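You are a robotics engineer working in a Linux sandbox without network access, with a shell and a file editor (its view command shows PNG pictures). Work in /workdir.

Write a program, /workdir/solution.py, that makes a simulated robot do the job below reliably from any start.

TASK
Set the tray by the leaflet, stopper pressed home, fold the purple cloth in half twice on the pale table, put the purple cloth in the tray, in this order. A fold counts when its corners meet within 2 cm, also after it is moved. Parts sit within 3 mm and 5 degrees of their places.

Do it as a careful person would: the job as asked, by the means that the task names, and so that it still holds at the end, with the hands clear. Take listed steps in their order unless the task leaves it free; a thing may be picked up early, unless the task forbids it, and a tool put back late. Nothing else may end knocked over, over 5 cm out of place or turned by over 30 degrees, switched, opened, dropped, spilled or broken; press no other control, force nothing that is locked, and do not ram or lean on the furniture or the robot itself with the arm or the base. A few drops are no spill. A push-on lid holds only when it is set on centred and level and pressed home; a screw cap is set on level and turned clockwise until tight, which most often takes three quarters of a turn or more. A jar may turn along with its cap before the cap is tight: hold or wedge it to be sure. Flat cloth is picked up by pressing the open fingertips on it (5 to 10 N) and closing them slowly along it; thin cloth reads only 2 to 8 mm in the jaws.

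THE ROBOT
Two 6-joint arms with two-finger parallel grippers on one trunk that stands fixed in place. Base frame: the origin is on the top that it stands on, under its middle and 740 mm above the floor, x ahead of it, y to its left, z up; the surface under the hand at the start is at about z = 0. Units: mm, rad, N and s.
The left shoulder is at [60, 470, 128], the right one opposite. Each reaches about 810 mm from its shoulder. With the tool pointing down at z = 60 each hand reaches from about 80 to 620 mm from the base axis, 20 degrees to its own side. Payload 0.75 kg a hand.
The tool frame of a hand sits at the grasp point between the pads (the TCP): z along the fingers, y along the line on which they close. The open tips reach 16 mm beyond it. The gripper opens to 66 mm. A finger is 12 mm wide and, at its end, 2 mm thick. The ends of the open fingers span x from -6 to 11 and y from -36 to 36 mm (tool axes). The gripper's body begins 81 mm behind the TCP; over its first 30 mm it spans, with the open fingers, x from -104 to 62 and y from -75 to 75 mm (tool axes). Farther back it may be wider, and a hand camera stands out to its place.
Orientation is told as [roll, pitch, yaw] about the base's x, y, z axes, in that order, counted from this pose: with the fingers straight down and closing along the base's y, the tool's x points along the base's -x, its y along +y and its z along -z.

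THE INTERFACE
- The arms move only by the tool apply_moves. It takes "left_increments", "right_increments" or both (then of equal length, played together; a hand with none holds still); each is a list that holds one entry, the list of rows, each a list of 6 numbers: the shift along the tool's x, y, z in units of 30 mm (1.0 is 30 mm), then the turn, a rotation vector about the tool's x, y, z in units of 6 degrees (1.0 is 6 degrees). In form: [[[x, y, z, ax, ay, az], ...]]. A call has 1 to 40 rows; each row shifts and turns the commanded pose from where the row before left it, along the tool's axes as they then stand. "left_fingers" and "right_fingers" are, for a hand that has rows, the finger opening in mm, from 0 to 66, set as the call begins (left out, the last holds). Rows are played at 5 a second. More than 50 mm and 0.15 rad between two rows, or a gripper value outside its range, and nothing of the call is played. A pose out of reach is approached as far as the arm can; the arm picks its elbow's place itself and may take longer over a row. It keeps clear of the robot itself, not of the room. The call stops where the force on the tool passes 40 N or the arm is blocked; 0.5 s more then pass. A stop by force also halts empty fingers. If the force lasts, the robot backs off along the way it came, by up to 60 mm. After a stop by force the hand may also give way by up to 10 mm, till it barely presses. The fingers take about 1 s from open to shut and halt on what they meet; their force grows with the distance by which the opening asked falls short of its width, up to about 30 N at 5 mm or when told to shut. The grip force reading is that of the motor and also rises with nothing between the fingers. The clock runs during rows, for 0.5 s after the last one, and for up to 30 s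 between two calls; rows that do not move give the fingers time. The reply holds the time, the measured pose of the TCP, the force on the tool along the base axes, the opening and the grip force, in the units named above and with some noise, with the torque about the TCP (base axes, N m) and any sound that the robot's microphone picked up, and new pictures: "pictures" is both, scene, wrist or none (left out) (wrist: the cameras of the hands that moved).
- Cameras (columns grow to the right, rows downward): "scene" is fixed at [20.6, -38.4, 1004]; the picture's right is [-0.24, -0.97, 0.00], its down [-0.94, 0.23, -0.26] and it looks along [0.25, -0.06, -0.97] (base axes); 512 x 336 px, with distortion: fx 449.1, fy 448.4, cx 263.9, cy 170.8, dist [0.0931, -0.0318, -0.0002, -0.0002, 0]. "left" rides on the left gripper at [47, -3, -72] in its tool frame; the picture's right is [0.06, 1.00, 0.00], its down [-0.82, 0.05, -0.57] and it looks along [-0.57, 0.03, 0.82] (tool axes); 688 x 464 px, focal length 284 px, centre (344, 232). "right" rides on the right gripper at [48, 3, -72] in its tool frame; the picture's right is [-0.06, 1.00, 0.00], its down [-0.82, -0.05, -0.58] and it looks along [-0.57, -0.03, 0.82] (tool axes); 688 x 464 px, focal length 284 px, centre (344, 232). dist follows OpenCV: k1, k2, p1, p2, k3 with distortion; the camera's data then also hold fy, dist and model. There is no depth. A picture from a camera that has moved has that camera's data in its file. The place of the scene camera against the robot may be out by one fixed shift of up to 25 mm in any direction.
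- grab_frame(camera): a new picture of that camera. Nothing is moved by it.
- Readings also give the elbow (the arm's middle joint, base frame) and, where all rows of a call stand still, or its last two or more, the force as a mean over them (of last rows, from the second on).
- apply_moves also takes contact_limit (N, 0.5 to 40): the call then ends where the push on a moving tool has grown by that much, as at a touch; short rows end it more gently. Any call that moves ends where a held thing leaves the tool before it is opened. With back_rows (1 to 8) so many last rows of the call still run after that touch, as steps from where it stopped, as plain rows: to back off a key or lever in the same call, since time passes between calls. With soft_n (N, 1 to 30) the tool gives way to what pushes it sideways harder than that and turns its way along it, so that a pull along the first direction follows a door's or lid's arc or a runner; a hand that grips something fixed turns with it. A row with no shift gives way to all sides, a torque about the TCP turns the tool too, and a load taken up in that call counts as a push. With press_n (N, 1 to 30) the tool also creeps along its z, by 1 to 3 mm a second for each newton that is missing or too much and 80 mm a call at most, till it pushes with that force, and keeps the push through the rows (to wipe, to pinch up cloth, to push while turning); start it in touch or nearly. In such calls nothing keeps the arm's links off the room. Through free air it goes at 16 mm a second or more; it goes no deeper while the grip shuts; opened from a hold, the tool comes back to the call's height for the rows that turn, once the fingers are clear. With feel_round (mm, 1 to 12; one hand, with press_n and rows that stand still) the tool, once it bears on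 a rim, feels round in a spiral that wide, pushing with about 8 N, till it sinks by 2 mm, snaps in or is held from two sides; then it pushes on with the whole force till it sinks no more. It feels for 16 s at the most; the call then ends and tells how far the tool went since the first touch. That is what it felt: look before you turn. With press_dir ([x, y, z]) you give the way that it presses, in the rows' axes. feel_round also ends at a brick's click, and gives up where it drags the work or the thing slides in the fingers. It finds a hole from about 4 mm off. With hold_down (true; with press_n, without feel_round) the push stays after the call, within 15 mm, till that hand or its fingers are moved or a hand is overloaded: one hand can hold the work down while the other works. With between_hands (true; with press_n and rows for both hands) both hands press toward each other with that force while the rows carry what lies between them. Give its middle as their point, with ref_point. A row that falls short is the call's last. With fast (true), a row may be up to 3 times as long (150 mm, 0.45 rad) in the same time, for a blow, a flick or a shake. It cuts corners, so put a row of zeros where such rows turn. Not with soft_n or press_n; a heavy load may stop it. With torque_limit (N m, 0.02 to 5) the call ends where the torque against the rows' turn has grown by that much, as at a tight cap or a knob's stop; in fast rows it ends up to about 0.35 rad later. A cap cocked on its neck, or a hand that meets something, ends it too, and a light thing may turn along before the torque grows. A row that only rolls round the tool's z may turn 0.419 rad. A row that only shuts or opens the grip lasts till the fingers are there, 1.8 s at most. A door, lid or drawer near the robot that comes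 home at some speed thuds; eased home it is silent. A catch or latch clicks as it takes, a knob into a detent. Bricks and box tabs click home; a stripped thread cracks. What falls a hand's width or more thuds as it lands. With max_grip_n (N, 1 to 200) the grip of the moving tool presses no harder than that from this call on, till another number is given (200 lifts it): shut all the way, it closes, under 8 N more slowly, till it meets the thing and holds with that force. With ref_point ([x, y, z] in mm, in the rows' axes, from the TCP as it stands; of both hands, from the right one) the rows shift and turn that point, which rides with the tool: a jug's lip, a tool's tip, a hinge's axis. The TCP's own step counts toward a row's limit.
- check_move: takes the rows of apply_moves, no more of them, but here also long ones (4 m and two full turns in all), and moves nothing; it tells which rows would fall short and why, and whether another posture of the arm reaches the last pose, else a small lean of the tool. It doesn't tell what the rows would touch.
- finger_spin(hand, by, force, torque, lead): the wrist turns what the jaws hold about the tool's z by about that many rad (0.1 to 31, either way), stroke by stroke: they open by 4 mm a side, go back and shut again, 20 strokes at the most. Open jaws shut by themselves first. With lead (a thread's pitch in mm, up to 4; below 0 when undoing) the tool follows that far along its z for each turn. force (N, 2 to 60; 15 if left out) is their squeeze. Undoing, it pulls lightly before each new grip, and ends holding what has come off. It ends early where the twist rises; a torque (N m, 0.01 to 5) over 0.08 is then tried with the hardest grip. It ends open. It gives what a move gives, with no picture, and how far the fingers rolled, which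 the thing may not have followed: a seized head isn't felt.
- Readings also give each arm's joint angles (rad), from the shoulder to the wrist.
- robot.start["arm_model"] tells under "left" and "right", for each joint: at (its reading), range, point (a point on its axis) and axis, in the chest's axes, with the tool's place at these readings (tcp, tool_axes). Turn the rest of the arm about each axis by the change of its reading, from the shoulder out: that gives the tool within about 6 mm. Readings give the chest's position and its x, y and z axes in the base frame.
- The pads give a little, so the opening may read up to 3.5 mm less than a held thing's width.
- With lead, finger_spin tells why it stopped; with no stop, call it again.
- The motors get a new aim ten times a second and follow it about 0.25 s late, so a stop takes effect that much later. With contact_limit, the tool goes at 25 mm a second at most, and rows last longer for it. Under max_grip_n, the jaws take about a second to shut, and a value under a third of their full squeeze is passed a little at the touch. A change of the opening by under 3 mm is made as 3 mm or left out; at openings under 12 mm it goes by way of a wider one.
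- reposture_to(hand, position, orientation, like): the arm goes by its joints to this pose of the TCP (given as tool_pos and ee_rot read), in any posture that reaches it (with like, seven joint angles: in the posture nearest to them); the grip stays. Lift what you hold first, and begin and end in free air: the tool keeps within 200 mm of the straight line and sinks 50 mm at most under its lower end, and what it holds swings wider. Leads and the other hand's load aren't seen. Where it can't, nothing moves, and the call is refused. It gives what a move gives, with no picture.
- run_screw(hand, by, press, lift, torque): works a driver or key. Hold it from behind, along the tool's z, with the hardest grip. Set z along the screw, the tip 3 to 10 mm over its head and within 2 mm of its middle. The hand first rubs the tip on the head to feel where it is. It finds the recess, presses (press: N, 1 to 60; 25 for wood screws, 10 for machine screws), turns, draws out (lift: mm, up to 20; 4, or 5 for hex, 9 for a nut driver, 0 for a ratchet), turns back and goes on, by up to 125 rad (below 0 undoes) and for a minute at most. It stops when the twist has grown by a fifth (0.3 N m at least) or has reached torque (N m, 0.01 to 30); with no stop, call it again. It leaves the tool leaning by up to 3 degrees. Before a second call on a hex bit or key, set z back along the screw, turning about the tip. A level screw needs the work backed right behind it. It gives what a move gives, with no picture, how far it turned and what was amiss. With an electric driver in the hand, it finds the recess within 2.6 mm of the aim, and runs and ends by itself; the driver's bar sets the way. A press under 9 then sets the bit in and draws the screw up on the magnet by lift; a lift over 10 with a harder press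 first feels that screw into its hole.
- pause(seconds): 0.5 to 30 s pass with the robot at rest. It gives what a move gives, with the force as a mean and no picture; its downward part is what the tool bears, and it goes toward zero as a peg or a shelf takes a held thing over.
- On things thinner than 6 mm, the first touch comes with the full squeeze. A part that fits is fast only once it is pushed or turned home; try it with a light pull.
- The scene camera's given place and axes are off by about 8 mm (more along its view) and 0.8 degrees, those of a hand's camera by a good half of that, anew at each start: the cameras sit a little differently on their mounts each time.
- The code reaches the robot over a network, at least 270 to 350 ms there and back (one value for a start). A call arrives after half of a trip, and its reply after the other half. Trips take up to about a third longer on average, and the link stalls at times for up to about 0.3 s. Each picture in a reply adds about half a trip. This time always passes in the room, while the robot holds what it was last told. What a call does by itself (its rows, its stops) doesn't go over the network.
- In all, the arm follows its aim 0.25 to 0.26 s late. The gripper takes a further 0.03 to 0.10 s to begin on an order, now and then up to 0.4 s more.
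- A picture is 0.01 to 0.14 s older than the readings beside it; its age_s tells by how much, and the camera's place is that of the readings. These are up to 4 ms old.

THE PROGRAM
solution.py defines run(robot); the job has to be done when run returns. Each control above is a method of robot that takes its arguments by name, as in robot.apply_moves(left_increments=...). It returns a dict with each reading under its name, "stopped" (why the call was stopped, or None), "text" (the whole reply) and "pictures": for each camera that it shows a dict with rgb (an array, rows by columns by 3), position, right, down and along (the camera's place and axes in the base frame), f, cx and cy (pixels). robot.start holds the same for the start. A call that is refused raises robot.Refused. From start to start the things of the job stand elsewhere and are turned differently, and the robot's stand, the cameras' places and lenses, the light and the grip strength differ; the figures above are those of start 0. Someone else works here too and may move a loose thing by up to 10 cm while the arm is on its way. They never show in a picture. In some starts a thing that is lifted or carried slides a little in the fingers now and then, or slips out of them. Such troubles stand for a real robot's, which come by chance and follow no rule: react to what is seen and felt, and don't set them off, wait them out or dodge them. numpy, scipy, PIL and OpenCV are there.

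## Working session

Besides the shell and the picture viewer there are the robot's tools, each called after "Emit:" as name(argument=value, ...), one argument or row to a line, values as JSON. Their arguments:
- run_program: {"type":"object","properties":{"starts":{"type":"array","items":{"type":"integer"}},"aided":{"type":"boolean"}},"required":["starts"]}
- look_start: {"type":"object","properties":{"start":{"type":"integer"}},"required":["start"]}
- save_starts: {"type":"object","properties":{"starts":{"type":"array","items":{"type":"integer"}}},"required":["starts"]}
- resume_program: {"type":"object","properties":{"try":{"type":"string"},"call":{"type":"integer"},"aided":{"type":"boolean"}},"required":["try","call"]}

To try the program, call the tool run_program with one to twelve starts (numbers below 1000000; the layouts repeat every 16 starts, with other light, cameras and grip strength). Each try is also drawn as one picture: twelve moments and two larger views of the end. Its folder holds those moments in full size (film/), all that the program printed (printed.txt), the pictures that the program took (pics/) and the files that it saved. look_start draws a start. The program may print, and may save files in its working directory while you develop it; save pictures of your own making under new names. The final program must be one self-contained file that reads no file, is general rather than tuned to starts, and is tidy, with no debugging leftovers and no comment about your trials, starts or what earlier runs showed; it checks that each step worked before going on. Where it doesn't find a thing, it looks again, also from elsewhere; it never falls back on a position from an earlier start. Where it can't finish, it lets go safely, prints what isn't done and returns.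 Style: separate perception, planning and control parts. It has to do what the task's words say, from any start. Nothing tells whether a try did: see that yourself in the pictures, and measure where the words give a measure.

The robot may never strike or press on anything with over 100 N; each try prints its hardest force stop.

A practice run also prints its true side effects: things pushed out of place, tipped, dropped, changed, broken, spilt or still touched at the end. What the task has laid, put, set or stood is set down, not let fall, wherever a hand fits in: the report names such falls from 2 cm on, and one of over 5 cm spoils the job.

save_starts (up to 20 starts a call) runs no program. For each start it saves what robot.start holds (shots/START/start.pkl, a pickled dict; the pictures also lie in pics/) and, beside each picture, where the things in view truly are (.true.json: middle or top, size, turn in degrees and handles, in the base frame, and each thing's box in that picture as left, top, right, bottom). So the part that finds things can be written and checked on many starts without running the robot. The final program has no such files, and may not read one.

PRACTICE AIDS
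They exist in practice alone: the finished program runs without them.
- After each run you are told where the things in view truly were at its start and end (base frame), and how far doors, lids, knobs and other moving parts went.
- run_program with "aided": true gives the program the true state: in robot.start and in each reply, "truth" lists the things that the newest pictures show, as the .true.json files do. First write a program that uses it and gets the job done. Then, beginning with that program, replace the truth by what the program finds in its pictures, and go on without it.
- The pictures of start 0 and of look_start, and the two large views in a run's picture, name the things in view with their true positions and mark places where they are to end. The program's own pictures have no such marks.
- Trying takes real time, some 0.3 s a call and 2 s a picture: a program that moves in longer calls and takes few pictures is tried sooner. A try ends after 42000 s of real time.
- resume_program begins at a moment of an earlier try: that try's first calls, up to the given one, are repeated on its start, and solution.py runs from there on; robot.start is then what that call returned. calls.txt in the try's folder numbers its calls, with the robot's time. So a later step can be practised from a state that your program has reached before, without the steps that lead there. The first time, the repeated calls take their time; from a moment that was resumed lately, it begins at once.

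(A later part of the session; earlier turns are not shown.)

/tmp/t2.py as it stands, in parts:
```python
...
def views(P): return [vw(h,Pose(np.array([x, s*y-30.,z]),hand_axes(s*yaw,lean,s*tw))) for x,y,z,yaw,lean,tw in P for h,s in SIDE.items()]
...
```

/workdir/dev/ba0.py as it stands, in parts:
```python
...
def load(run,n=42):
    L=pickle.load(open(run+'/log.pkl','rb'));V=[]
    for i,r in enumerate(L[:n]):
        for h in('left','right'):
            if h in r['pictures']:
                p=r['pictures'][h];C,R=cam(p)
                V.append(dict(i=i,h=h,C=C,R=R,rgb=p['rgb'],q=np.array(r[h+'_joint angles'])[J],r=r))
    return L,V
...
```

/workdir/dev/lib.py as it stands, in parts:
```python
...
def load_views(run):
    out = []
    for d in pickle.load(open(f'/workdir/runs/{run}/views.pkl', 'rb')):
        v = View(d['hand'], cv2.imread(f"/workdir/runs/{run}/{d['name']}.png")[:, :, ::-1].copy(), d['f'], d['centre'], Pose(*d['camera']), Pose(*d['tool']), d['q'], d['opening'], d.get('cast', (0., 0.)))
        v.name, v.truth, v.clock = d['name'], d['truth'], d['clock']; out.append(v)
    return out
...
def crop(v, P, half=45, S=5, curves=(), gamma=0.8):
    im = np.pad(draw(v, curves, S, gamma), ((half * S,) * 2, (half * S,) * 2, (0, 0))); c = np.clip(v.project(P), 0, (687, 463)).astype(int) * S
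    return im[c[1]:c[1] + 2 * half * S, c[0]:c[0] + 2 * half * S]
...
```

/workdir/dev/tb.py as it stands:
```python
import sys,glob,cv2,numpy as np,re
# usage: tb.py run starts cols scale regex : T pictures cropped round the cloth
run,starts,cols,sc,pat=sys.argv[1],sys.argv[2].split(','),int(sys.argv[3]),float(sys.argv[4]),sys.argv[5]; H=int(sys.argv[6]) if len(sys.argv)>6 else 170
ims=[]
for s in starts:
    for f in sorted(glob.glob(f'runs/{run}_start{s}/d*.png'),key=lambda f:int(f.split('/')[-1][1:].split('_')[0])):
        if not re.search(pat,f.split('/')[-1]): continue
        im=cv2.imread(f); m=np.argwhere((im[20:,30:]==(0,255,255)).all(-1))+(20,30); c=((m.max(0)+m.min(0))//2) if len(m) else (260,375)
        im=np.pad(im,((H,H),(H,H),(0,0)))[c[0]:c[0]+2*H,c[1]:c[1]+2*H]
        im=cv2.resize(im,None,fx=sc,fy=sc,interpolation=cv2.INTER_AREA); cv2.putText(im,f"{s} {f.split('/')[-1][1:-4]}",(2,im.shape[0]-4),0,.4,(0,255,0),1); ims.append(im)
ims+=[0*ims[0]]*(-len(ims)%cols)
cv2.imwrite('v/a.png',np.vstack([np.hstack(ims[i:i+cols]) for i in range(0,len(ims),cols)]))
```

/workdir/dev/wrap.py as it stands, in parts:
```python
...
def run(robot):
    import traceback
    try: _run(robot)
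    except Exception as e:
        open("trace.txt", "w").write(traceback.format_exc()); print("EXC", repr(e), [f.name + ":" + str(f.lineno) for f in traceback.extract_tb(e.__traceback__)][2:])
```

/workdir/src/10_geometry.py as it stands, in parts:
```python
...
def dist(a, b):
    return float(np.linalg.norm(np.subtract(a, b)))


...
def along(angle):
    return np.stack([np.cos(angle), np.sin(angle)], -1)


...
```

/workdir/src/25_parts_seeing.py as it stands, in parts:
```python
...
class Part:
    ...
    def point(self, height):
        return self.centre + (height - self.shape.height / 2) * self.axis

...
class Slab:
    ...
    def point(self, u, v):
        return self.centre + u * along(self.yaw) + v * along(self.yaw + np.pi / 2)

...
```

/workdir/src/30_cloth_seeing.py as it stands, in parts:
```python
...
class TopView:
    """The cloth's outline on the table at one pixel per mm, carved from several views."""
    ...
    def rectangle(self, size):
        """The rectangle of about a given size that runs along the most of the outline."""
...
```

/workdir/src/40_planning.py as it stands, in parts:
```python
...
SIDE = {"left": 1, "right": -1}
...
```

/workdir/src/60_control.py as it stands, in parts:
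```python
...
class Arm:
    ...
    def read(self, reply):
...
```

```bash
cd /workdir; python3 dev/s2.py 090 | cut -c1-900
```

```text
== 090_start129 tray 160 t=382
 170 t=418  R0:323 P221sth= LAY0@208 O(186x280 7,3)
 214 t=542  R0:350 P239mth= LAY0@250 O(257x282 8,1) LAY0@269 O(241x287 -1,13) tip(-11,-8,0)/(-5,-10,1) O(241x287 -1,13) LAY0@295 O(234x290 4,-1) LAY0-@313 O(248x289 4,5) LAY0@331 O(250x290 5,6) LAY0@347 O(248x292 3,5) LAY1@367 H9.85/1 S1@376(ex 10,-6 sup 0.92 c9 s3.1 T4/12/297) S1@376(ex 10,-6 sup 0.92 c9 s3.1 T4/12/297) LAY2@395 S2@400(ex 7,0 sup 0.932 c8 s2.4 T7/9/19) H6.07/6 scoop2.4 S2@426(ex 2,4 sup 0.967 c4 s2.2 T4/6/12) !DONE TRUE pairs 4 6 max 12!
== 090_start140 tray 159 t=324
 169 t=358  L3:329 P267shh= LAY0@207 O(233x291 3,-1) LAY0@224 O(235x292 2,6) LAY1@243 H4.18/7 S1@252(ex 8,-5 sup 0.852 c10 s3.8 T16/16/297) S1@252(ex 8,-5 sup 0.852 c10 s3.8 T16/16/297) LAY2@271 S2@276(ex 8,-0 sup 0.889 c7 s3.1 T5/8/18) H5.99/3 scoop2.9 S2@301(ex 0,6 sup 0.893 c7 s2.9 T5/7/16) !DONE TRUE pairs 5 7 max 16!
== 090_start144 tray 209 t=461
 219 t=497  R2:224 R2:227 L1:382 P256shh= LAY0@275 O(249x288 3,2) LAY0@293 O(236x290 3,1) LAY1@311 H6.14/1 S1@320(ex 6,-1 sup 0.826 c8 s4.5 T2/15/295) S1@320(ex 6,-1 sup 0.826 c8 s4.5 T2/15/295) LAY2@339 S2@344(ex 6,2 sup 0.871 c11 s4.7 T4/5/14) H6.61/1 scoop3.4 S2@373(ex 3,6 sup 0.918 c6 s3.0 T4/6/11) !DONE TRUE pairs 4 6 max 11!
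== 090_start147 tray 210 t=454
 220 t=489  L2:337 P215shhx !the left hand cannot pinch at [230. -91.]!
 256 t=618  L3:347 P268mhh= LAY0@289 O(256x292 1,2) LAY0@305 O(237x296 5,19) stroke tip(-8,1,15)/(-12,1,18) grab1.1>(-3,2,13) O(238x295 6,4) LAY1@347 H11.8/18 S1@356(ex 8,-3 sup 0.905 c13 s3.0 T17/24/292) UNFOLD
    LAY0@369
 375 t=977  R0:328 P278sth= LAY0@410 O(191x308 76,36)
 416 t=1103  [stop stopped in row 4 (left ha] L3:460 P215mtt R2:258 R2:260 L1:299 P171shhx L2:279 P227sht L3:318 P266shh= LAY0@552 O(219x292 8,9) LAY0@568 O(245x290 6,24) stroke tip(-14,-6,13)/(-18,-6,17) grab1.3>(-2,-4,9) O(248x292 9,9) LAY1@608 H11.4/18 S1@617(ex 8,-0 sup 0.877 c11 s3.1 T2/17/292) UNFOLD
    LAY0@637 O(251x293 7,9) LAY0-@655 O(252x295 15,9) stroke tip(-11,-7,11)/(-9,-10,12) grab1.3>(2,-10,7) O(254x296 4,11) LAY0@697 O(249x294 5,9) tip(-8,-0,11)/(-12,-0,15) grab1.5>(-6,0,10) O(250x294 6,5) LAY0@731 O(236x295 9,5) tip(-11,5,7)/(-4,3,1) O(237x295 10,5) LAY1@755 H6.85/11 S1@764(ex 4,-8 sup 0.686 c25 s7.3 T7/19/289) UNFOLD
    LAY0@778
== 090_start150 [stop stopped in row 8 (right h] !a move was cut short: stopped in row 8 (right ha! tray 286 t=649
 296 t=684  R0:233 R0:258 L2:289 P222mhh= LAY0@351 O(233x241 11,98)
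 357 t=894  R0:297 L2:353 P270mht L3:311 P253shh= LAY0@451 O(214x291 16,2) stroke tip(-12,-9,4)/(-8,-11,4) O(213x290 12,1) LAY0@484 O(228x290 3,35) stroke stroke tip(-43,10,21)/(-49,0,7) O(228x290 3,38) LAY0-@528 O(238x286 17,5) stroke tip(-8,-9,11)/(-6,-10,9) grab1.4>(-8,-10,1) O(239x291 12,5) LAY0-@571 O(226x293 5,33) stroke stroke tip(-29,-3,21)/(-37,-7,23) O(230x290 3,26) LAY0@615 O(266x294 10,1) tip(-11,-2,9)/(-11,0,10) O(266x294 10,1) LAY0@639 O(229x292 -1,19) stroke tip(-17,6,2)/(-27,4,1) O(228x293 -1,19) LAY0@674 O(226x290 13,2) tip(-13,1,8)/(-14,5,10) O(225x292 14,3) LAY0-@698 O(248x292 4,14) stroke tip(-14,1,13)/(-16,1,14) grab1.3>(-10,1,15) O(250x292 4,10) LAY0-@745 O(241x292 11,3) tip(-12,-6,11)/(-13,1,1) grab1.6>(-14,1,1) O(242x293 11,3) LAY0@781 O(241x293 2,6) LAY0@799 O(230x292 12,4) tip(-11,6,6)/(-15,1,10) O(229x292 12,4) LAY1@823 H11.1/18 S1@832(ex 8,-2 sup 0.815 c17 s4.
    LAY0@846
== 090_start152 tray 158 t=325
 168 t=361  L3:352 P267shh= LAY0@210 O(235x294 0,2) LAY0@228 O(236x296 -1,4) LAY1@246 H6.29/7 S1@255(ex 10,-0 sup 0.951 c5 s2.6 T3/7/297) S1@255(ex 10,-0 sup 0.951 c5 s2.6 T3/7/297) LAY2@272 S2@277(ex 6,4 sup 0.977 c4 s2.1 T4/5/12) H3.74/6 scoop2.5 S2@303(ex 3,3 sup 0.951 c2 s2.6 T3/6/10) !DONE TRUE pairs 3 6 max 10!
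== 090_start154 tray 223 t=536
 233 t=572  R0:307 P268shh= LAY0@270 O(219x288 3,2) LAY0@286 O(234x290 -0,4) LAY1@304 H1.65/1 S1@313(ex 9,-8 sup 0.783 c8 s5.2 T9/15/301) UNFOLD
    LAY0@325
 331 t=883  L2:288 R0:288 P113stt R2:319 P142stt R3:293 P289mhh= LAY0@436 O(208x287 16,1) O(208x287 16,1) LAY0@457 O(235x290 7,3) LAY0-@475 O(249x292 2,7) LAY0@493 O(264x291 3,9) LAY0@511 O(234x292 3,5) LAY1@529 H13.9/16 S1@538(ex 10,-4 sup 0.892 c8 s3.7 T14/19/297) UNFOLD
    LAY0@550 O(258x292 3,5) LAY0-@567 O(244x290 12,9) tip(-10,-5,14)/(-12,-12,14) grab1.4>(9,-11,9) tip(-6,-16,13)/(-10,-12,12) O(252x290 7,10) LAY0@604 O(265x290 4,17) stroke tip(-17,-9,2)/(-26,4,1) O(265x289 3,18) LAY0@638 O(225x290 4,5) LAY0-@656 O(247x292 3,15) stroke tip(-12,-2,15)/(-16,1,14) grab1>(-8,-2,11) O(248x291 4,6) LAY0@700 O(259x294 9,4) tip(-7,9,2)/(-0,6,1) O(258x294 8,4) LAY0@724 O(248x292 2,8) LAY1@742 H15.6/18 S1@751(ex 10,-2 sup 0.876 c13 s3.4 T11/24/297) UNFOLD
    LAY0@764
== 090_start157 tray 173 t=362
 183 t=397  L3:366 P278shh= [stop stopped in row 4 (left ha] LAY0@229 O(224x294 2,2) LAY0@246 O(239x294 3,5) LAY1@266 H0.838/2 S1@275(ex 8,-3 sup 0.904 c7 s3.1 T7/15/296) S1@275(ex 8,-3 sup 0.904 c7 s3.1 T7/15/296) LAY2@294 S2@299(ex 6,2 sup 0.965 c6 s2.1 T3/5/15) H4.29/5 scoop3.3 S2@327(ex 2,3 sup 0.965 c3 s2.5 T4/4/14) !DONE TRUE pairs 4 4 max 14!
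```

```bash
cd /workdir; python3 dev/f1.py 090
```

```text
090s129     @366  O 248x292 y-0.6 c  6  3  5  1| hung -11 -11   0  -5  -5   0 | laid -11  -5   0  -4   0   0 | ex 10, -6 sup 0.92 c 9 s3.1 1.7 1.7 ty-78
090s140     @242  O 235x292 y-0.6 c 13  2  6 12| hung  11  29  -1   8  18   8 | laid   7  13   6   5   2  15 | ex  8, -5 sup 0.85 c10 s3.8 1.9 1.9 ty15
090s144     @310  O 236x290 y 0.9 c  6  3  1  5| hung   0  35   2  -4  14  15 | laid  -1   2   0  -3  -6  13 | ex  6, -1 sup 0.83 c 8 s4.5 1.7 2 ty41
090s147     @346  O 238x295 y-4.9 c 22  6  4 -2| hung  -6 -28  10  -4 -37   2 | laid  -2   8  15 -13 -11  17 | ex  8, -3 sup 0.91 c13 s3.0 2.2 1.8 ty-84
090s147     @607  O 248x292 y 0.4 c  1  9  9  2| hung   3  -6  -7  -2 -35   4 | laid   0  -1   2   2  -1  17 | ex  8, -0 sup 0.88 c11 s3.1 2.2 1.8 ty-86
090s147     @754  O 237x295 y 1.6 c -2 10  5 17| hung   2 -25   9   8   1  -3 | laid  -2  -2  19   4  -6  -2 | ex  4, -8 sup 0.69 c25 s7.3 1.8 2 ty-85
090s150     @822  O 229x292 y-1.9 c  6 12  4  2| hung  16 -19 -14  12 -24  11 | laid  15 -31   0   9  -3  13 | ex  8, -2 sup 0.81 c17 s4.5 1.8 1.8 ty-68
090s152     @245  O 236x296 y 0.3 c  8 -1  4  7| hung  -7 -20   4  -8 -18  -1 | laid  -2   1   2  -4  -5   2 | ex 10, -0 sup 0.95 c 5 s2.6 2 1.8 ty-77
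090s154     @303  O 234x290 y-1.1 c 13 -0  4  7| hung  -7 -22   2  -5 -24   0 | laid  -6 -14   0  -8  -3   0 | ex  9, -8 sup 0.78 c 8 s5.2 1.7 1.7 ty-87
090s154     @528  O 234x292 y-0.4 c 12  3  5  9| hung -10 -28  13  -1 -39  16 | laid  -7   8  16  -6   7  11 | ex 10, -4 sup 0.89 c 8 s3.7 2.4 1.7 ty-86
090s154     @741  O 248x292 y-0.3 c  4  2  8  1| hung -10 -34  17  -5 -26  11 | laid  -6   9  21  -7   5   7 | ex 10, -2 sup 0.88 c13 s3.4 1.7 1.7 ty-84
090s157     @265  O 239x294 y 0.0 c  3  3  5  5| hung  -7 -17   6  -7 -15  -1 | laid  -5   0  14  -3  -6   1 | ex  8, -3 sup 0.90 c 7 s3.1 1.8 1.8 ty-78
```

```bash
cd /workdir; cat > dev/hts.py <<'E'
import glob,re,numpy as np,sys
C=lambda l:np.array([[int(v) for v in m] for m in re.findall(r'\((-?\d+) (-?\d+) (-?\d+)\)',l)])
R={0:[],1:[]};F={0:[],1:[]}
for d in sorted(glob.glob('/workdir/runs/*')):
    try: L=open(d+'/log.txt').read().split('\n')
    except: continue
    if d.split('/')[-1]<sys.argv[1]: continue
    for i,l in enumerate(L):
        w=l.split()
        if len(w)>3 and w[2]=='hung' and w[3]=='1' and 'cloth' in l:
            ov=[x for x in L[:i] if ' overview ' in x]; nx=[x for x in L[i:i+12] if ' overview ' in x]
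            if not nx or not ov: continue
            o=C(ov[-1]); c=C(nx[0]); order=np.argsort(o[:,0])
            for k in order[2:]: R[k%2].append(c[k,2])
            for k in order[:2]: F[k%2].append(o[k,2])
for k in R: print('flap corner type',k,sorted(int(v) for v in R[k]))
for k in R: print('free corner before, type',k,sorted(int(v) for v in F[k]))
E
python3 dev/hts.py 042; cat > dev/trays.py <<'E'
import glob,re,numpy as np,sys
C=lambda l:np.array([[int(v) for v in m] for m in re.findall(r'\((-?\d+) (-?\d+) (-?\d+)\)',l)])
B=lambda s:[[float(x) for x in b.split()] for b in re.findall(r'\[([-\d. ]+)\]',s)]
sp=lambda c,n:max(np.linalg.norm(c[i,:n]-c[j,:n]) for i in range(4) for j in range(i))
for d in sorted(glob.glob('/workdir/runs/*')):
    try: L=open(d+'/log.txt').read().split('\n')
    except: continue
    if d.split('/')[-1]<sys.argv[1]: continue
    out='';c=None;last=''
    for l in L:
        w=l.split()
        if len(w)<4: continue
        if w[2] in('overview','tray') and 'cloth' in l: c=C(l); where=w[2][0]
        if w[2]=='laid' and w[3]=='1':
            if out: print(out)
            out='%-8s@%-4s'%(d.split('/')[-1].replace('_start','s'),w[0]) if 'cloth' in l else ''
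        if w[2]=='sheet' and out and c is not None and l!=last:
            br=B(l); last=l
            try:
                f='%2.0f,%2.0f .%02.0f c%-2.0f s%.1f'%(*br[1],100*float(l.split(']')[2].split()[1]),max(br[2]),max(br[3]))
            except: continue
            dd=sorted(np.linalg.norm(c[i,:2]-c[j,:2]) for i in range(4) for j in range(i))
            out+=f'|{"T" if where=="t" else w[3]} {f} ='+('%.0f'%dd[1] if w[3]=='1' else '%.0f/%.0f'%(sp(c,2),sp(c,3)))
    if out: print(out)
E
python3 dev/trays.py 056 | cut -c1-200
```

```text
flap corner type 0 [1, 1, 1, 1, 1, 1, 1, 1, 1, 1, 1, 1, 2, 2, 2, 2, 2, 2, 2, 3, 3, 3, 4, 5, 6, 7, 7, 7, 8, 9, 10, 11, 12, 14, 14, 16, 16, 18, 18, 18, 27, 34]
flap corner type 1 [1, 1, 1, 1, 1, 1, 1, 1, 1, 1, 1, 2, 2, 2, 2, 2, 3, 3, 3, 4, 4, 4, 5, 5, 6, 6, 6, 6, 7, 7, 7, 8, 9, 9, 10, 11, 14, 15, 16, 17, 18, 22]
free corner before, type 0 [1, 1, 1, 1, 1, 1, 1, 1, 1, 1, 1, 1, 1, 1, 1, 1, 1, 1, 1, 1, 1, 1, 1, 1, 1, 1, 1, 1, 1, 1, 1, 1, 2, 4, 4, 5, 6, 6, 9, 9, 11, 14]
free corner before, type 1 [1, 1, 1, 1, 1, 1, 1, 1, 1, 1, 1, 1, 1, 1, 1, 1, 1, 1, 1, 1, 1, 1, 1, 1, 1, 1, 1, 1, 1, 1, 1, 3, 3, 3, 8, 9, 9, 10, 10, 10, 13, 14]
056s36  @363 |1  8, 0 .92 c4  s3.2 =4|2 20, 4 .52 c30 s19.6 =78/78
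056s36  @483 |1  9, 2 .97 c4  s2.0 =4|2 14, 6 .62 c22 s10.9 =49/49
056s39  @539 |1  8,-3 .93 c6  s2.4 =14|2  6, 2 .96 c5  s3.2 =15/20|T  2, 4 .96 c3  s2.6 =13/18
056s41  @393 |1  6, 4 .96 c3  s2.6 =4|2  6,17 .74 c16 s9.5 =45/45
056s45  @294 |1  4,-2 .85 c4  s3.8 =7|2  4, 2 .96 c6  s2.4 =14/14|2  6, 2 .78 c9  s6.7 =35/35|T  3, 4 .64 c10 s11.5 =50/50
059s46  @331 |1  6,-6 .78 c13 s4.4 =9
059s75  @305 |1  9,-2 .94 c7  s3.2 =5|2  5, 1 .96 c5  s2.2 =15/16|T 10, 6 .77 c11 s5.6 =34/34
059s75  @586 |1 10,-8 .84 c5  s3.3 =11|2  6, 2 .79 c13 s8.7 =19/19
064s81  @272 |1  8,-4 .84 c5  s3.9 =10|2 18, 2 .73 c26 s10.1 =49/49
064s81  @393 |1  6,-1 .93 c4  s3.1 =4|2 13, 2 .77 c18 s8.6 =35/35
064s90  @362 |1  6,-5 .85 c5  s3.3 =6|2  6, 0 .93 c8  s2.7 =15/15|T  4, 6 .94 c4  s3.1 =12/14
064s90  @539 |1  6,-6 .71 c7  s4.9 =10|2  6, 2 .89 c8  s3.0 =18/19|T  2, 6 .87 c4  s4.0 =16/18
064s92  @244 |1  7,-4 .88 c6  s3.5 =7|2  6, 0 .94 c7  s2.4 =13/13|T  1, 6 .97 c2  s2.5 =11/13
064s92  @405 |1  4,-6 .79 c10 s8.1 =14
064s92  @722 |1  8,-4 .89 c12 s3.6 =11|2 16,-2 .70 c19 s9.5 =50/50
064s95  @362 |1  6,-4 .86 c4  s3.3 =6|2  6, 4 .94 c8  s2.8 =19/19|2  7, 4 .95 c7  s2.5 =18/18|2  6, 4 .95 c6  s2.4 =19/19|2  6, 4 .95 c7  s2.8 =19/19
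086s102 @187 |1  9,-8 .90 c9  s4.5 =14|2  8, 2 .90 c10 s2.4 =13/15|T  2, 2 .94 c4  s3.1 =10/13
090s129 @367 |1 10,-6 .92 c9  s3.1 =12|2  7, 0 .93 c8  s2.4 =18/19|T  2, 4 .97 c4  s2.2 =12/12
090s140 @243 |1  8,-5 .85 c10 s3.8 =15|2  8,-0 .89 c7  s3.1 =18/18|T  0, 6 .89 c7  s2.9 =16/16
090s144 @311 |1  6,-1 .83 c8  s4.5 =7|2  6, 2 .87 c11 s4.7 =14/14|T  3, 6 .92 c6  s3.0 =11/11
090s147 @347 |1  8,-3 .90 c13 s3.0 =17
090s147 @608 |1  8,-0 .88 c11 s3.1 =2
090s147 @755 |1  4,-8 .69 c25 s7.3 =7
090s150 @823 |1  8,-2 .82 c17 s4.5 =34
090s152 @246 |1 10,-0 .95 c5  s2.6 =6|2  6, 4 .98 c4  s2.1 =11/12|T  3, 3 .95 c2  s2.6 =9/10
090s154 @304 |1  9,-8 .78 c8  s5.2 =15
090s154 @529 |1 10,-4 .89 c8  s3.7 =11
090s154 @742 |1 10,-2 .88 c13 s3.4 =11
090s157 @266 |1  8,-3 .90 c7  s3.1 =7|2  6, 2 .96 c6  s2.1 =15/15|T  2, 3 .96 c3  s2.5 =13/14
```

```bash
cd /workdir; cat > dev/lay.py <<'E'
import glob,re,numpy as np,sys
C=lambda l:np.array([[int(v) for v in m] for m in re.findall(r'\((-?\d+) (-?\d+) (-?\d+)\)',l)])
B=lambda s:[[float(x) for x in b.split()] for b in re.findall(r'\[([-\d. ]+)\]',s)]
for d in sorted(glob.glob('/workdir/runs/*')):
    try: L=open(d+'/log.txt').read().split('\n')
    except: continue
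    if d.split('/')[-1]<sys.argv[1]: continue
    under=d.split('/')[-1]>=sys.argv[2]
    for i,l in enumerate(L):
        w=l.split()
        if len(w)>3 and w[2]=='hung' and w[3]=='1' and 'cloth' in l:
            o=C([x for x in L[:i] if ' overview ' in x][-1]); flap=list(np.argsort(o[:,0])[2:]); free=list(np.argsort(o[:,0])[:2]); side=-np.sign(B(l)[0][1]-o[:,1].mean())
            if under: flap,free=free,flap
        if len(w)>3 and w[2]=='laid' and w[3]=='2' and 'cloth' in l:
            try: s=C([x for x in L[:i] if ' overview ' in x][-1]); c=C([x for x in L[i:i+12] if ' overview ' in x][0]); flap
            except: continue
            flap.sort(key=lambda k:-s[k,0]); free.sort(key=lambda k:-s[k,0]); order=[flap[0],free[0],free[1],flap[1]]
            h=C([x for x in L[:i] if ' hung 2' in x][-1])
            f=lambda c,k,s=1:''.join('%4d'%v for v in s*(c[order,k]-c[:,k].mean()*(k<2 or c[:,2].min()>30)))
            if np.ptp(c[:,0])<30: print('%-8s@%-4s hung z'%(d.split('/')[-1].replace('_start','s'),w[0]),f(h,2),'| laid x',f(C(l),0),'| x',f(c,0),' y',f(c,1,side),' z',f(c,2))
E
python3 dev/lay.py 056 091
```

```text
056s39  @569  hung z   29  19  24  28 | laid x    4  -4   0   0 | x    5  -4   0   0  y   -4  -4   9   0  z    1   1  14  10
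056s45  @322  hung z   32  26  24  31 | laid x    6  -1  -4  -1 | x    6  -1  -4  -1  y   -3  -1   5   0  z    1   1   3   5
059s75  @335  hung z   38  30  34  35 | laid x    6  -3  -3   0 | x    7  -3  -4   0  y   -3  -3   6   0  z    1   1   8  10
059s75  @616  hung z   -1  -1  -5   8 | laid x    3   1  -5   1 | x    3   1  -6   0  y    3   9  -3  -9  z    1   3   4   4
064s81  @421  hung z   44  37  16  41 | laid x    8   4 -19   7 | x    8   4 -20   6  y   -7   0  11  -3  z    1   8   3   9
064s90  @390  hung z   36  26  28  38 | laid x    7  -6  -5   4 | x    7  -5  -4   3  y   -4   2  -3   4  z    1   1   2   7
064s90  @569  hung z   34  29  34  40 | laid x    3  -6  -1   3 | x    4  -6   0   3  y   -2   0  10  -8  z    5   9   4  10
064s92  @274  hung z   27  19  16  26 | laid x    6  -2  -5   2 | x    6  -2  -5   1  y   -3   6   0  -2  z    1   1   2   9
064s95  @394  hung z   34  25  23  27 | laid x    8  -3  -4   0 | x    8  -3  -3   0  y   -7  -4   7   3  z    1   1   2   2
086s102 @217  hung z    2  -2  -3   4 | laid x    6  -4  -4   3 | x    7  -4  -5   2  y   -3   1   2   0  z    1   1   7  12
090s129 @395  hung z   30  17  15  23 | laid x    9  -3  -6   0 | x    9  -3  -6   0  y   -4   1   4   0  z    9   1   6  10
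090s140 @271  hung z   29  19  19  37 | laid x    2  -5  -5   8 | x    2  -4  -4   7  y   -2   6   1  -6  z    1   3   3   6
090s144 @339  hung z   42  30  34  35 | laid x    9  -5  -3   0 | x    8  -5  -3   0  y    3   2  -1  -5  z    1   1   1   2
090s152 @272  hung z   24  16  20  21 | laid x    6  -3  -2  -1 | x    6  -3  -2  -1  y   -3  -1   4   0  z    1   2   6   6
090s157 @294  hung z   33  19  20  23 | laid x    8  -2  -4  -2 | x    8  -2  -4  -2  y   -4   0   4   0  z    1   2   3   5
```

```bash
cd /workdir; cat > dev/pic.py <<'E'
# usage: pic.py cols scale crop(x0,y0,x1,y1|-) RUN:word[:offsets] ... : kept pictures at the log lines that hold a word
import sys,glob,pickle,cv2,numpy as np
cols,sc=int(sys.argv[1]),float(sys.argv[2]); ims=[]
for a in sys.argv[4:]:
    run,word,*off=a.split(':'); d='runs/'+run.replace('s','_start'); vs=pickle.load(open(d+'/views.pkl','rb'))
    for l in open(d+'/log.txt'):
        w=l.split()
        if len(w)>2 and (w[2]==word or w[0]==word):
            t=float(w[1][2:]); k=max(i for i,v in enumerate(vs) if v['clock']<=t+.6)
            for o in (eval(off[0]) if off else [0]):
                im=cv2.imread(f"{d}/{vs[k+o]['name']}.png")
                if sys.argv[3]!='-': x0,y0,x1,y1=eval(sys.argv[3]); im=im[y0:y1,x0:x1]
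                im=cv2.resize(im,None,fx=sc,fy=sc,interpolation=cv2.INTER_AREA if sc<1 else cv2.INTER_CUBIC); cv2.putText(im,f"{run} {w[0]} {vs[k+o]['name']}",(2,im.shape[0]-4),0,.4,(0,255,0),1); ims.append(im)
            if w[0]==word: break
ims+=[0*ims[0]]*(-len(ims)%cols)
cv2.imwrite('v/a.png',np.vstack([np.hstack(ims[i:i+cols]) for i in range(0,len(ims),cols)]))
E
python3 dev/pic.py 3 1.3 144,0,544,190 090s147:HEIGHT 090s154:HEIGHT 090s150:HEIGHT 090s152:HEIGHT
```

```text
(no output)
```

View /workdir/v/a.png

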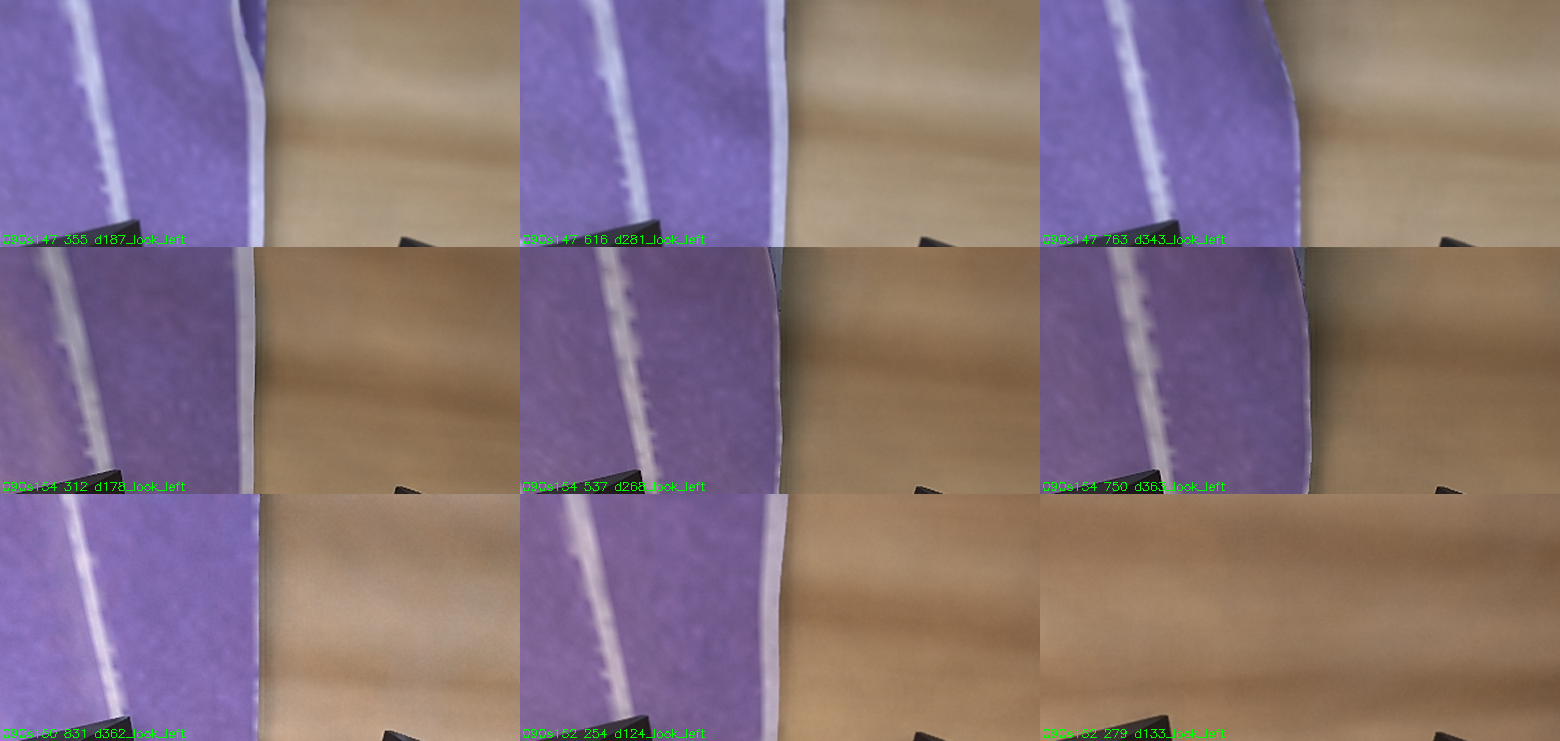

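```bash
cd /workdir; python3 dev/pic.py 3 1.5 170,320,430,464 090s147:HEIGHT 090s154:HEIGHT 090s150:HEIGHT 090s152:HEIGHT
```

```text
(no output)
```

View /workdir/v/a.png

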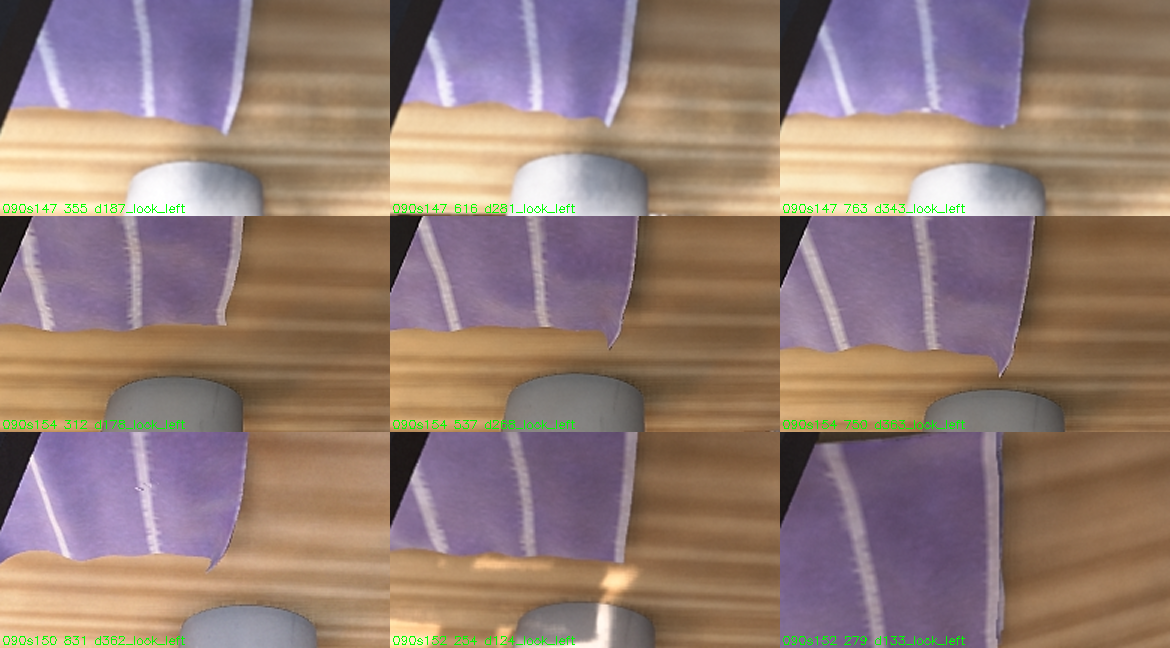

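```bash
cd /workdir; cat > dev/hm.py <<'E'
exec(open('dev/lib.py').read())
import re
say=lambda *a:None
C=lambda l:np.array([[int(v) for v in m] for m in re.findall(r'\((-?\d+) (-?\d+) (-?\d+)\)',l)])
for d in sorted(glob.glob(f'runs/{sys.argv[1]}*')):
    run=d[5:]; vs=None
    for l in open(d+'/log.txt'):
        w=l.split()
        if len(w)>2 and w[2]=='HEIGHT':
            vs=vs or load_views(run); t=float(w[1][2:]); k=max(i for i,v in enumerate(vs) if v.clock<=t+.6); v=vs[k]
            top=TopView([u for u in vs[:k] if '_over_' in u.name][-4:]); c=C(l)
            sheet_=top.rectangle(np.array([290 if np.ptp(c[:,0])>150 else 145,145])); way=1 if v.camera.p[0]>c[np.argmin(np.abs(np.abs(c[:,0]-v.tool.p[0])-215)),0] else -1
            outward=sheet_.yaw+np.pi*(way>0); corner=sheet_.point(-way*sheet_.size[0]/2,-SIDE[v.hand]*sheet_.size[1]/2)
            def ext(tv):
                b,a=along(outward+np.array([0,np.pi/2]))@(tv.outline-corner).T
                return np.max(b[np.abs(a)<30],initial=-20)
            lo,hi=ext(TopView([v],0.0)),ext(top); D=dist(v.camera.p[:2],corner); z=v.camera.p[2]
            near=c[np.linalg.norm(c[:,:2]-corner,axis=1)<50]; tp=near[np.argmax(near[:,2])]
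            print(run[-3:],w[0],'H',w[3],'low %.0f top %.0f D %.0f z %.0f new %.1f'%(lo,hi,D,z,(lo-hi)*z/(D+lo)),'| true',tp[2],'beyond %.0f'%((tp[:2]-corner)@along(outward)))
E
python3 dev/hm.py 090
```

```text
129 375 H 9.85 low 25 top -0 D 257 z 112 new 9.9 | true 1 beyond -0
129 402 H 6.07 low 13 top 1 D 247 z 118 new 5.4 | true 10 beyond -4
140 251 H 4.18 low 9 top 3 D 259 z 121 new 2.8 | true 7 beyond -12
140 278 H 5.99 low 13 top 2 D 257 z 120 new 5.3 | true 6 beyond -19
144 319 H 6.14 low 15 top 2 D 257 z 114 new 5.3 | true 1 beyond -2
144 346 H 6.61 low 16 top 0 D 253 z 110 new 6.5 | true 2 beyond -6
147 355 H 11.8 low 28 top 2 D 261 z 123 new 10.8 | true 18 beyond -5
147 616 H 11.4 low 25 top 2 D 259 z 128 new 10.3 | true 18 beyond -6
147 763 H 6.85 low 16 top 1 D 260 z 121 new 6.4 | true 11 beyond -2
150 831 H 11.1 low 26 top 1 D 256 z 122 new 10.8 | true 18 beyond -10
152 254 H 6.29 low 15 top 1 D 256 z 115 new 6.0 | true 7 beyond 3
152 279 H 3.74 low 8 top 1 D 244 z 117 new 3.2 | true 6 beyond 2
154 312 H 1.65 low 3 top 1 D 260 z 129 new 1.0 | true 1 beyond 5
154 537 H 13.9 low 32 top 2 D 258 z 127 new 13.1 | true 16 beyond 4
154 750 H 15.6 low 41 top 2 D 261 z 115 new 14.9 | true 18 beyond 3
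157 274 H 0.838 low 2 top -0 D 261 z 128 new 1.0 | true 2 beyond 3
157 301 H 4.29 low 8 top 2 D 248 z 132 new 3.3 | true 5 beyond 1
```

```bash
cd /workdir; cat dev/dryc.py dev/dc2.py; grep -n "clock" src/[0-7]*.py src/90*.py | head
```

```text
import sys; __name__ = "x"
exec(open('/workdir/dev/dry.py').read())
def show_top(*a, **k): pass
def scene(*a): pass
_TV = TopView
def fake_top(poly):
    t = _TV.__new__(_TV); m = np.zeros(_TV.SIZE, np.uint8); cv2.fillPoly(m, [(np.array(poly) - _TV.CORNER)[:, ::-1].astype(np.int32)], 1)
    t.cloth = m > 0; t.bare = ~t.cloth; t.depth = ndimage.distance_transform_edt(t.cloth) - ndimage.distance_transform_edt(t.bare); t.outline = max(cv2.findContours(m, 0, 1)[0], key=len)[:, 0, ::-1] + _TV.CORNER; return t
POLY = [None]; LEN = [355, 1]; WEAVE = [np.pi / 4]; RNG = np.random.default_rng(1)
def TopView(views, level=0, d=0): return fake_top(POLY[0])
DEV["clock"] = 0
def wrapm(name, after=None, before=None):
    f = getattr(ClothWork, name)
    def g(s, *a, **k):
        before and before(s, *a, **k); r = f(s, *a, **k); after and after(s, *a, **k); return r
    setattr(ClothWork, name, g)
def box(c, u, v, yaw=0.0): s = Slab((0, 0, 0), np.array(c, float), yaw); return [s.point(a * u, b * v) for a, b in QUADRANTS]
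def a1(s, paths, *a, **k):
    h = list(paths)[0]; y = s.centre[1]
    if len(paths) == 1 and abs(paths[h][-1][2] - 50) < 1: p = s.arms[h].tips[:2]; d = SIDE[h]; L = LEN[0]; POLY[0] = p + np.array([(0, 0), (70, (70 - L) * d), (0, -L * d), (-70, (70 - L) * d)] if LEN[1] else [(0, 0), (40, (90 - L) * d), (22, -L * d), (-22, -L * d), (-40, (90 - L) * d)])
    if len(paths) == 2 and abs(paths[h][-1][2] - 20) < 1: e = paths[h][-1][0]; w = LEN[0] / 2 + 38; POLY[0] = [(e, y + w), (e - max(w, 200) * np.sign(e - 250), y), (e, y - w)]; WEAVE[0] = -SIDE[h] * np.sign(e - 250) * np.pi / 4
_TV.weave = lambda s, p, r: (np.pi / 2 if r > 100 else WEAVE[0]) + RNG.uniform(-.05, .05)
def a3(s, folds, width, way=1):
    d = plan_drape(s.room, folds, way); d.end = d.path[-1][:2]; u = along(d.way); n = (120, 73, 73)[folds]
    POLY[0] = box(d.end + ((60, 27, 36)[folds] - n) * u, *((120, 145), (145, 73), (73, 73))[folds], RNG.uniform(-.08, .08))
def a4(s, *a): b = s.room.compartment; POLY[0] = box(b.centre, 73, 73, b.yaw)
def a5(s, *a): s.arms["right"].opening = 3.8
wrapm("carry", a1); wrapm("drape", a3); wrapm("stow", a4); wrapm("scoop", a5)
def hands_gap(crew):
    a, b = (crew.arms[h].pose.apply(hand_points(crew.arms[h].opening)) for h in HANDS); return cKDTree(a).query(b)[0].min()
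def watch(crew):
    send = crew.rig._send; worst = [999, 999]
    def f(rows, fingers=None, **o):
        n = len(next(iter(rows.values())))
        for k in range(n):
            r = send({h: v[k:k + 1] for h, v in rows.items()}, fingers, **o)
            if k % 2 == 0 or k == n - 1:
                c = culprit(crew); g = hands_gap(crew), c[0]
                for i in (0, 1):
                    if g[i] < worst[i]: worst[i] = round(g[i]); worst.append((i, [q.name for q in traceback.extract_stack() if q.name not in ("g", "f", "move", "each", "<module>", "job", "fold_and_stow")] + [c[1:]]))
        return r
    crew.rig._send = f; return worst
def ready(k):
    crew, T = fake_crew(k); w = TrayWork.__new__(TrayWork); w.room = crew.room
    for s in SEATS: crew.room.parts[s] = w.home(s)
    POLY[0] = np.array(T["purple cloth"]["corners"])[:, :2]; crew.park(*HANDS); crew.room.cloth = None; return crew
def each(job):
  for k in eval(sys.argv[1]):
    try:
        crew = ready(k); worst = watch(crew); cw = ClothWork(crew); r = job(cw)
        print(k, "ok", r, cw.centre, crew.rig.robot.rows, worst[:2], [[w[1] for w in worst[2:] if w[0] == i][-1] for i in (0, 1) if worst[i] < (22, 8)[i]])
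    except Exception as e: print(k, "EXC", repr(e), [f.name + ":" + str(f.lineno) for f in traceback.extract_tb(e.__traceback__) if f.name != "g"][2:])
def culprit(crew):
    r = crew.room; out = []
    for h, a in crew.arms.items():
        P = a.pose.apply(hand_points(a.opening))
        d = dict(table=a.pose.apply(HAND_BODY)[:, 2].min() - 8, pole=(np.hypot(P[:, 0], P[:, 1]) - np.where(P[:, 2] < 110, 48, 28)).min(), leaf=r.leaflet.distance(P).min(), tray=np.maximum(r.tray.distance(P), -r.compartment.aside(P)).min(), parts=min(p.distance(P).min() for p in r.parts.values()), board=r.board.distance(P).min() if r.board else 999, shirt=r.shirt.distance(P).min() if r.shirt else 999)
        k = min(d, key=d.get); out.append((d[k], h, k, a.tips.round()))
    return min(out, key=lambda o: o[0])
exec(open('/workdir/dev/dryc.py').read())
def standing_tip(views, corner): return at(corner.point + 14 * along(corner.bisector), 15)
def job(cw):
    cw.spread(cw.wide_view())
    for way in (-1, -1, 1, 1):
        top = cw.overview()
        if way == cw.laid == -1 or way == cw.laid == 1:
            for h, c in top.free_corners(cw.laid).items(): cw.straighten(h, c, 35)
            top = cw.overview()
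        cw.fold(top, top.opened, 0, way)
    return cw.fold_and_stow(lambda: None)
each(job)
src/75_cloth_work.py:113:        t0 = DEV["clock"]; down = [(self.arms[h].tips - poses[h].apply(TIPS), self.arms[h].force[2]) for h in poses]  #D
src/75_cloth_work.py:117:        say("pinch", list(poses), span, down, DEV["clock"] - t0, first, [self.arms[h].opening for h in poses])  #D
src/75_cloth_work.py:537:            if DEV["clock"] > DEV["until"] + 300: raise Unfinished("time")  #D
src/75_cloth_work.py:573:            if DEV["clock"] > DEV["until"]: break  #D
src/75_cloth_work.py:581:                if DEV["clock"] < DEV["again"]: top = None; continue  #D
```

```bash
cd /workdir; cat dev/ears.py | head -20; python3 dev/ears.py 090 | cut -c1-330
```

```text
import sys,glob,re,numpy as np
# true near corners in the frame of the fitted rectangle: (in from near hem, in from side hem, z)
for d in sorted(glob.glob(f'/workdir/runs/{sys.argv[1]}*')):
    out='== '+d.split('/')[-1]; c=None
    for l in open(d+'/log.txt'):
        w=l.split()
        if len(w)<3: continue
        if w[2]=='overview': c=np.array([[int(v) for v in m] for m in re.findall(r'\((-?\d+) (-?\d+) (-?\d+)\)',l)])
        if w[2]=='SPREAD': out+='\n'
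        if w[2]=='stroked': out+=' s'
        if w[2]=='NOTE': out+=' <'+' '.join(w[3:])+'>'
        if w[2]=='laid' and w[3]=='0': out+=' |'
        if w[2]=='opened' and c is not None and len(c):
            br=[[float(x) for x in b.split()] for b in re.findall(r'\[([-\d. ]+)\]',l)]; yaw,sup=map(float,l.split(']')[2].split()[:2]); a=np.radians(yaw)
            if br[1][0]<195 or sup<.45: c=None; continue
            R=np.array([[np.cos(a),np.sin(a)],[-np.sin(a),np.cos(a)]]); loc=(c[:,:2]-br[0])@R.T
            far=len(sys.argv)>2
            for k in np.argsort(loc[:,0])[:4 if far else 2]:
                side=np.sign(loc[k,1]); f=loc[k,0]>0; gap=br[2][(0 if side>0 else 3) if f else (1 if side>0 else 2)]
                if gap>9 or far: out+=f" {'F' if f else ''}{'LR'[int(side<0)]}{k}:g{gap:.0f}({br[1][0]/2-abs(loc[k,0]):.0f},{br[1][1]/2-abs(loc[k,1]):.0f},z{c[k,2]})"
== 090_start129
 |
 | | R1:g13(10,-3,z1) R1:g13(10,-3,z1) | | | |
== 090_start140
 | |
== 090_start144
 | |
== 090_start147
 | | R1:g19(18,19,z21) s |
 |
 | | R1:g24(31,21,z14) s | | R1:g16(-11,25,z13) L2:g15(27,8,z2) s R1:g15(-14,27,z14) L2:g16(29,9,z3) | R1:g9(9,8,z15) | L3:g9(6,1,z1) L3:g10(7,0,z1) |
== 090_start150
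 |
 | L3:g16(-3,15,z7) s L3:g12(-3,12,z4) | R1:g35(32,35,z8) s s R1:g38(35,35,z7) | R1:g11(5,46,z10) s R1:g11(4,45,z10) | s s | L3:g10(7,8,z10) L3:g10(7,8,z10) | R1:g19(16,24,z1) s R1:g19(15,23,z1) | L3:g13(14,6,z10) L3:g14(14,7,z10) | L3:g10(-10,25,z9) R0:g9(14,8,z1) s L3:g11(-10,25,z9) R0:g9(16,7,z1) | | | L3:g12(12,10,z10) L3:g1
== 090_start152
 | |
== 090_start154
 | | |
 | <no room> | | | | | | L0:g13(-40,23,z4) R3:g10(27,14,z3) L0:g10(-40,18,z4) R3:g11(23,15,z2) | R3:g17(15,20,z1) s R3:g18(15,20,z1) | | s | L1:g9(4,-4,z1) | |
== 090_start157
 | |
```

```bash
cd /workdir; for s in 140 152 157 147 150; do echo == $s; grep -E " (line|hem|pair|laid) " runs/090_start$s/log.txt | sed -E 's/ t=[0-9]+//; s/hem \[[^]]*\]/hem/; s/ open .*//; s/cloth //' | awk '/laid/{n++} n<1 || ('$s'==150 && n<2)' | tail -6; done; python3 dev/tb.py 090 140,152,157,147,150 8 0.55 'Tline' 170
```

```text
== 140
182 line left 329 (314 34 1) (218 -66 1) (269 90 1) (230 264 32)
182 hem [-2.8]
195 hem [-18.9]
195 pair 267 shh= (239 -79 1) (406 -178 9) (251 -10 1) (388 100 12)
== 152
189 line left 352 (248 83 1) (220 -31 8) (285 162 1) (231 323 28)
189 hem [-3.7]
202 hem [-1.3]
202 pair 267 shh= (234 -40 1) (392 -165 9) (184 9 1) (419 171 1)
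== 157
199 line left 366 (237 78 1) (207 -44 1) (244 157 1) (248 307 12)
199 hem [-3.3]
212 hem [-2.0]
212 pair 278 shh= (248 -37 1) (374 -183 43) (182 16 1) (412 167 1)
== 147
242 hem [-12.0]
242 pair 215 shhx (197 -102 1) (403 -167 22) (271 80 2) (318 121 2)
269 line left 347 (287 96 2) (271 -32 2) (225 177 5) (252 329 15)
269 hem [-5.6]
281 hem [-21.2]
281 pair 268 mhh= (323 -22 3) (158 -152 12) (327 33 1) (114 172 1)
== 150
405 hem [-27.0]
405 pair 270 mht (150 -167 3) (289 -19 12) (146 205 8) (317 33 11)
419 line left 311 (212 167 1) (273 29 9) (261 100 3) (237 332 57)
419 hem [-22.4]
441 hem [-3.1]
441 pair 253 shh= (280 -24 1) (394 -121 22) (197 20 1) (428 173 13)
```

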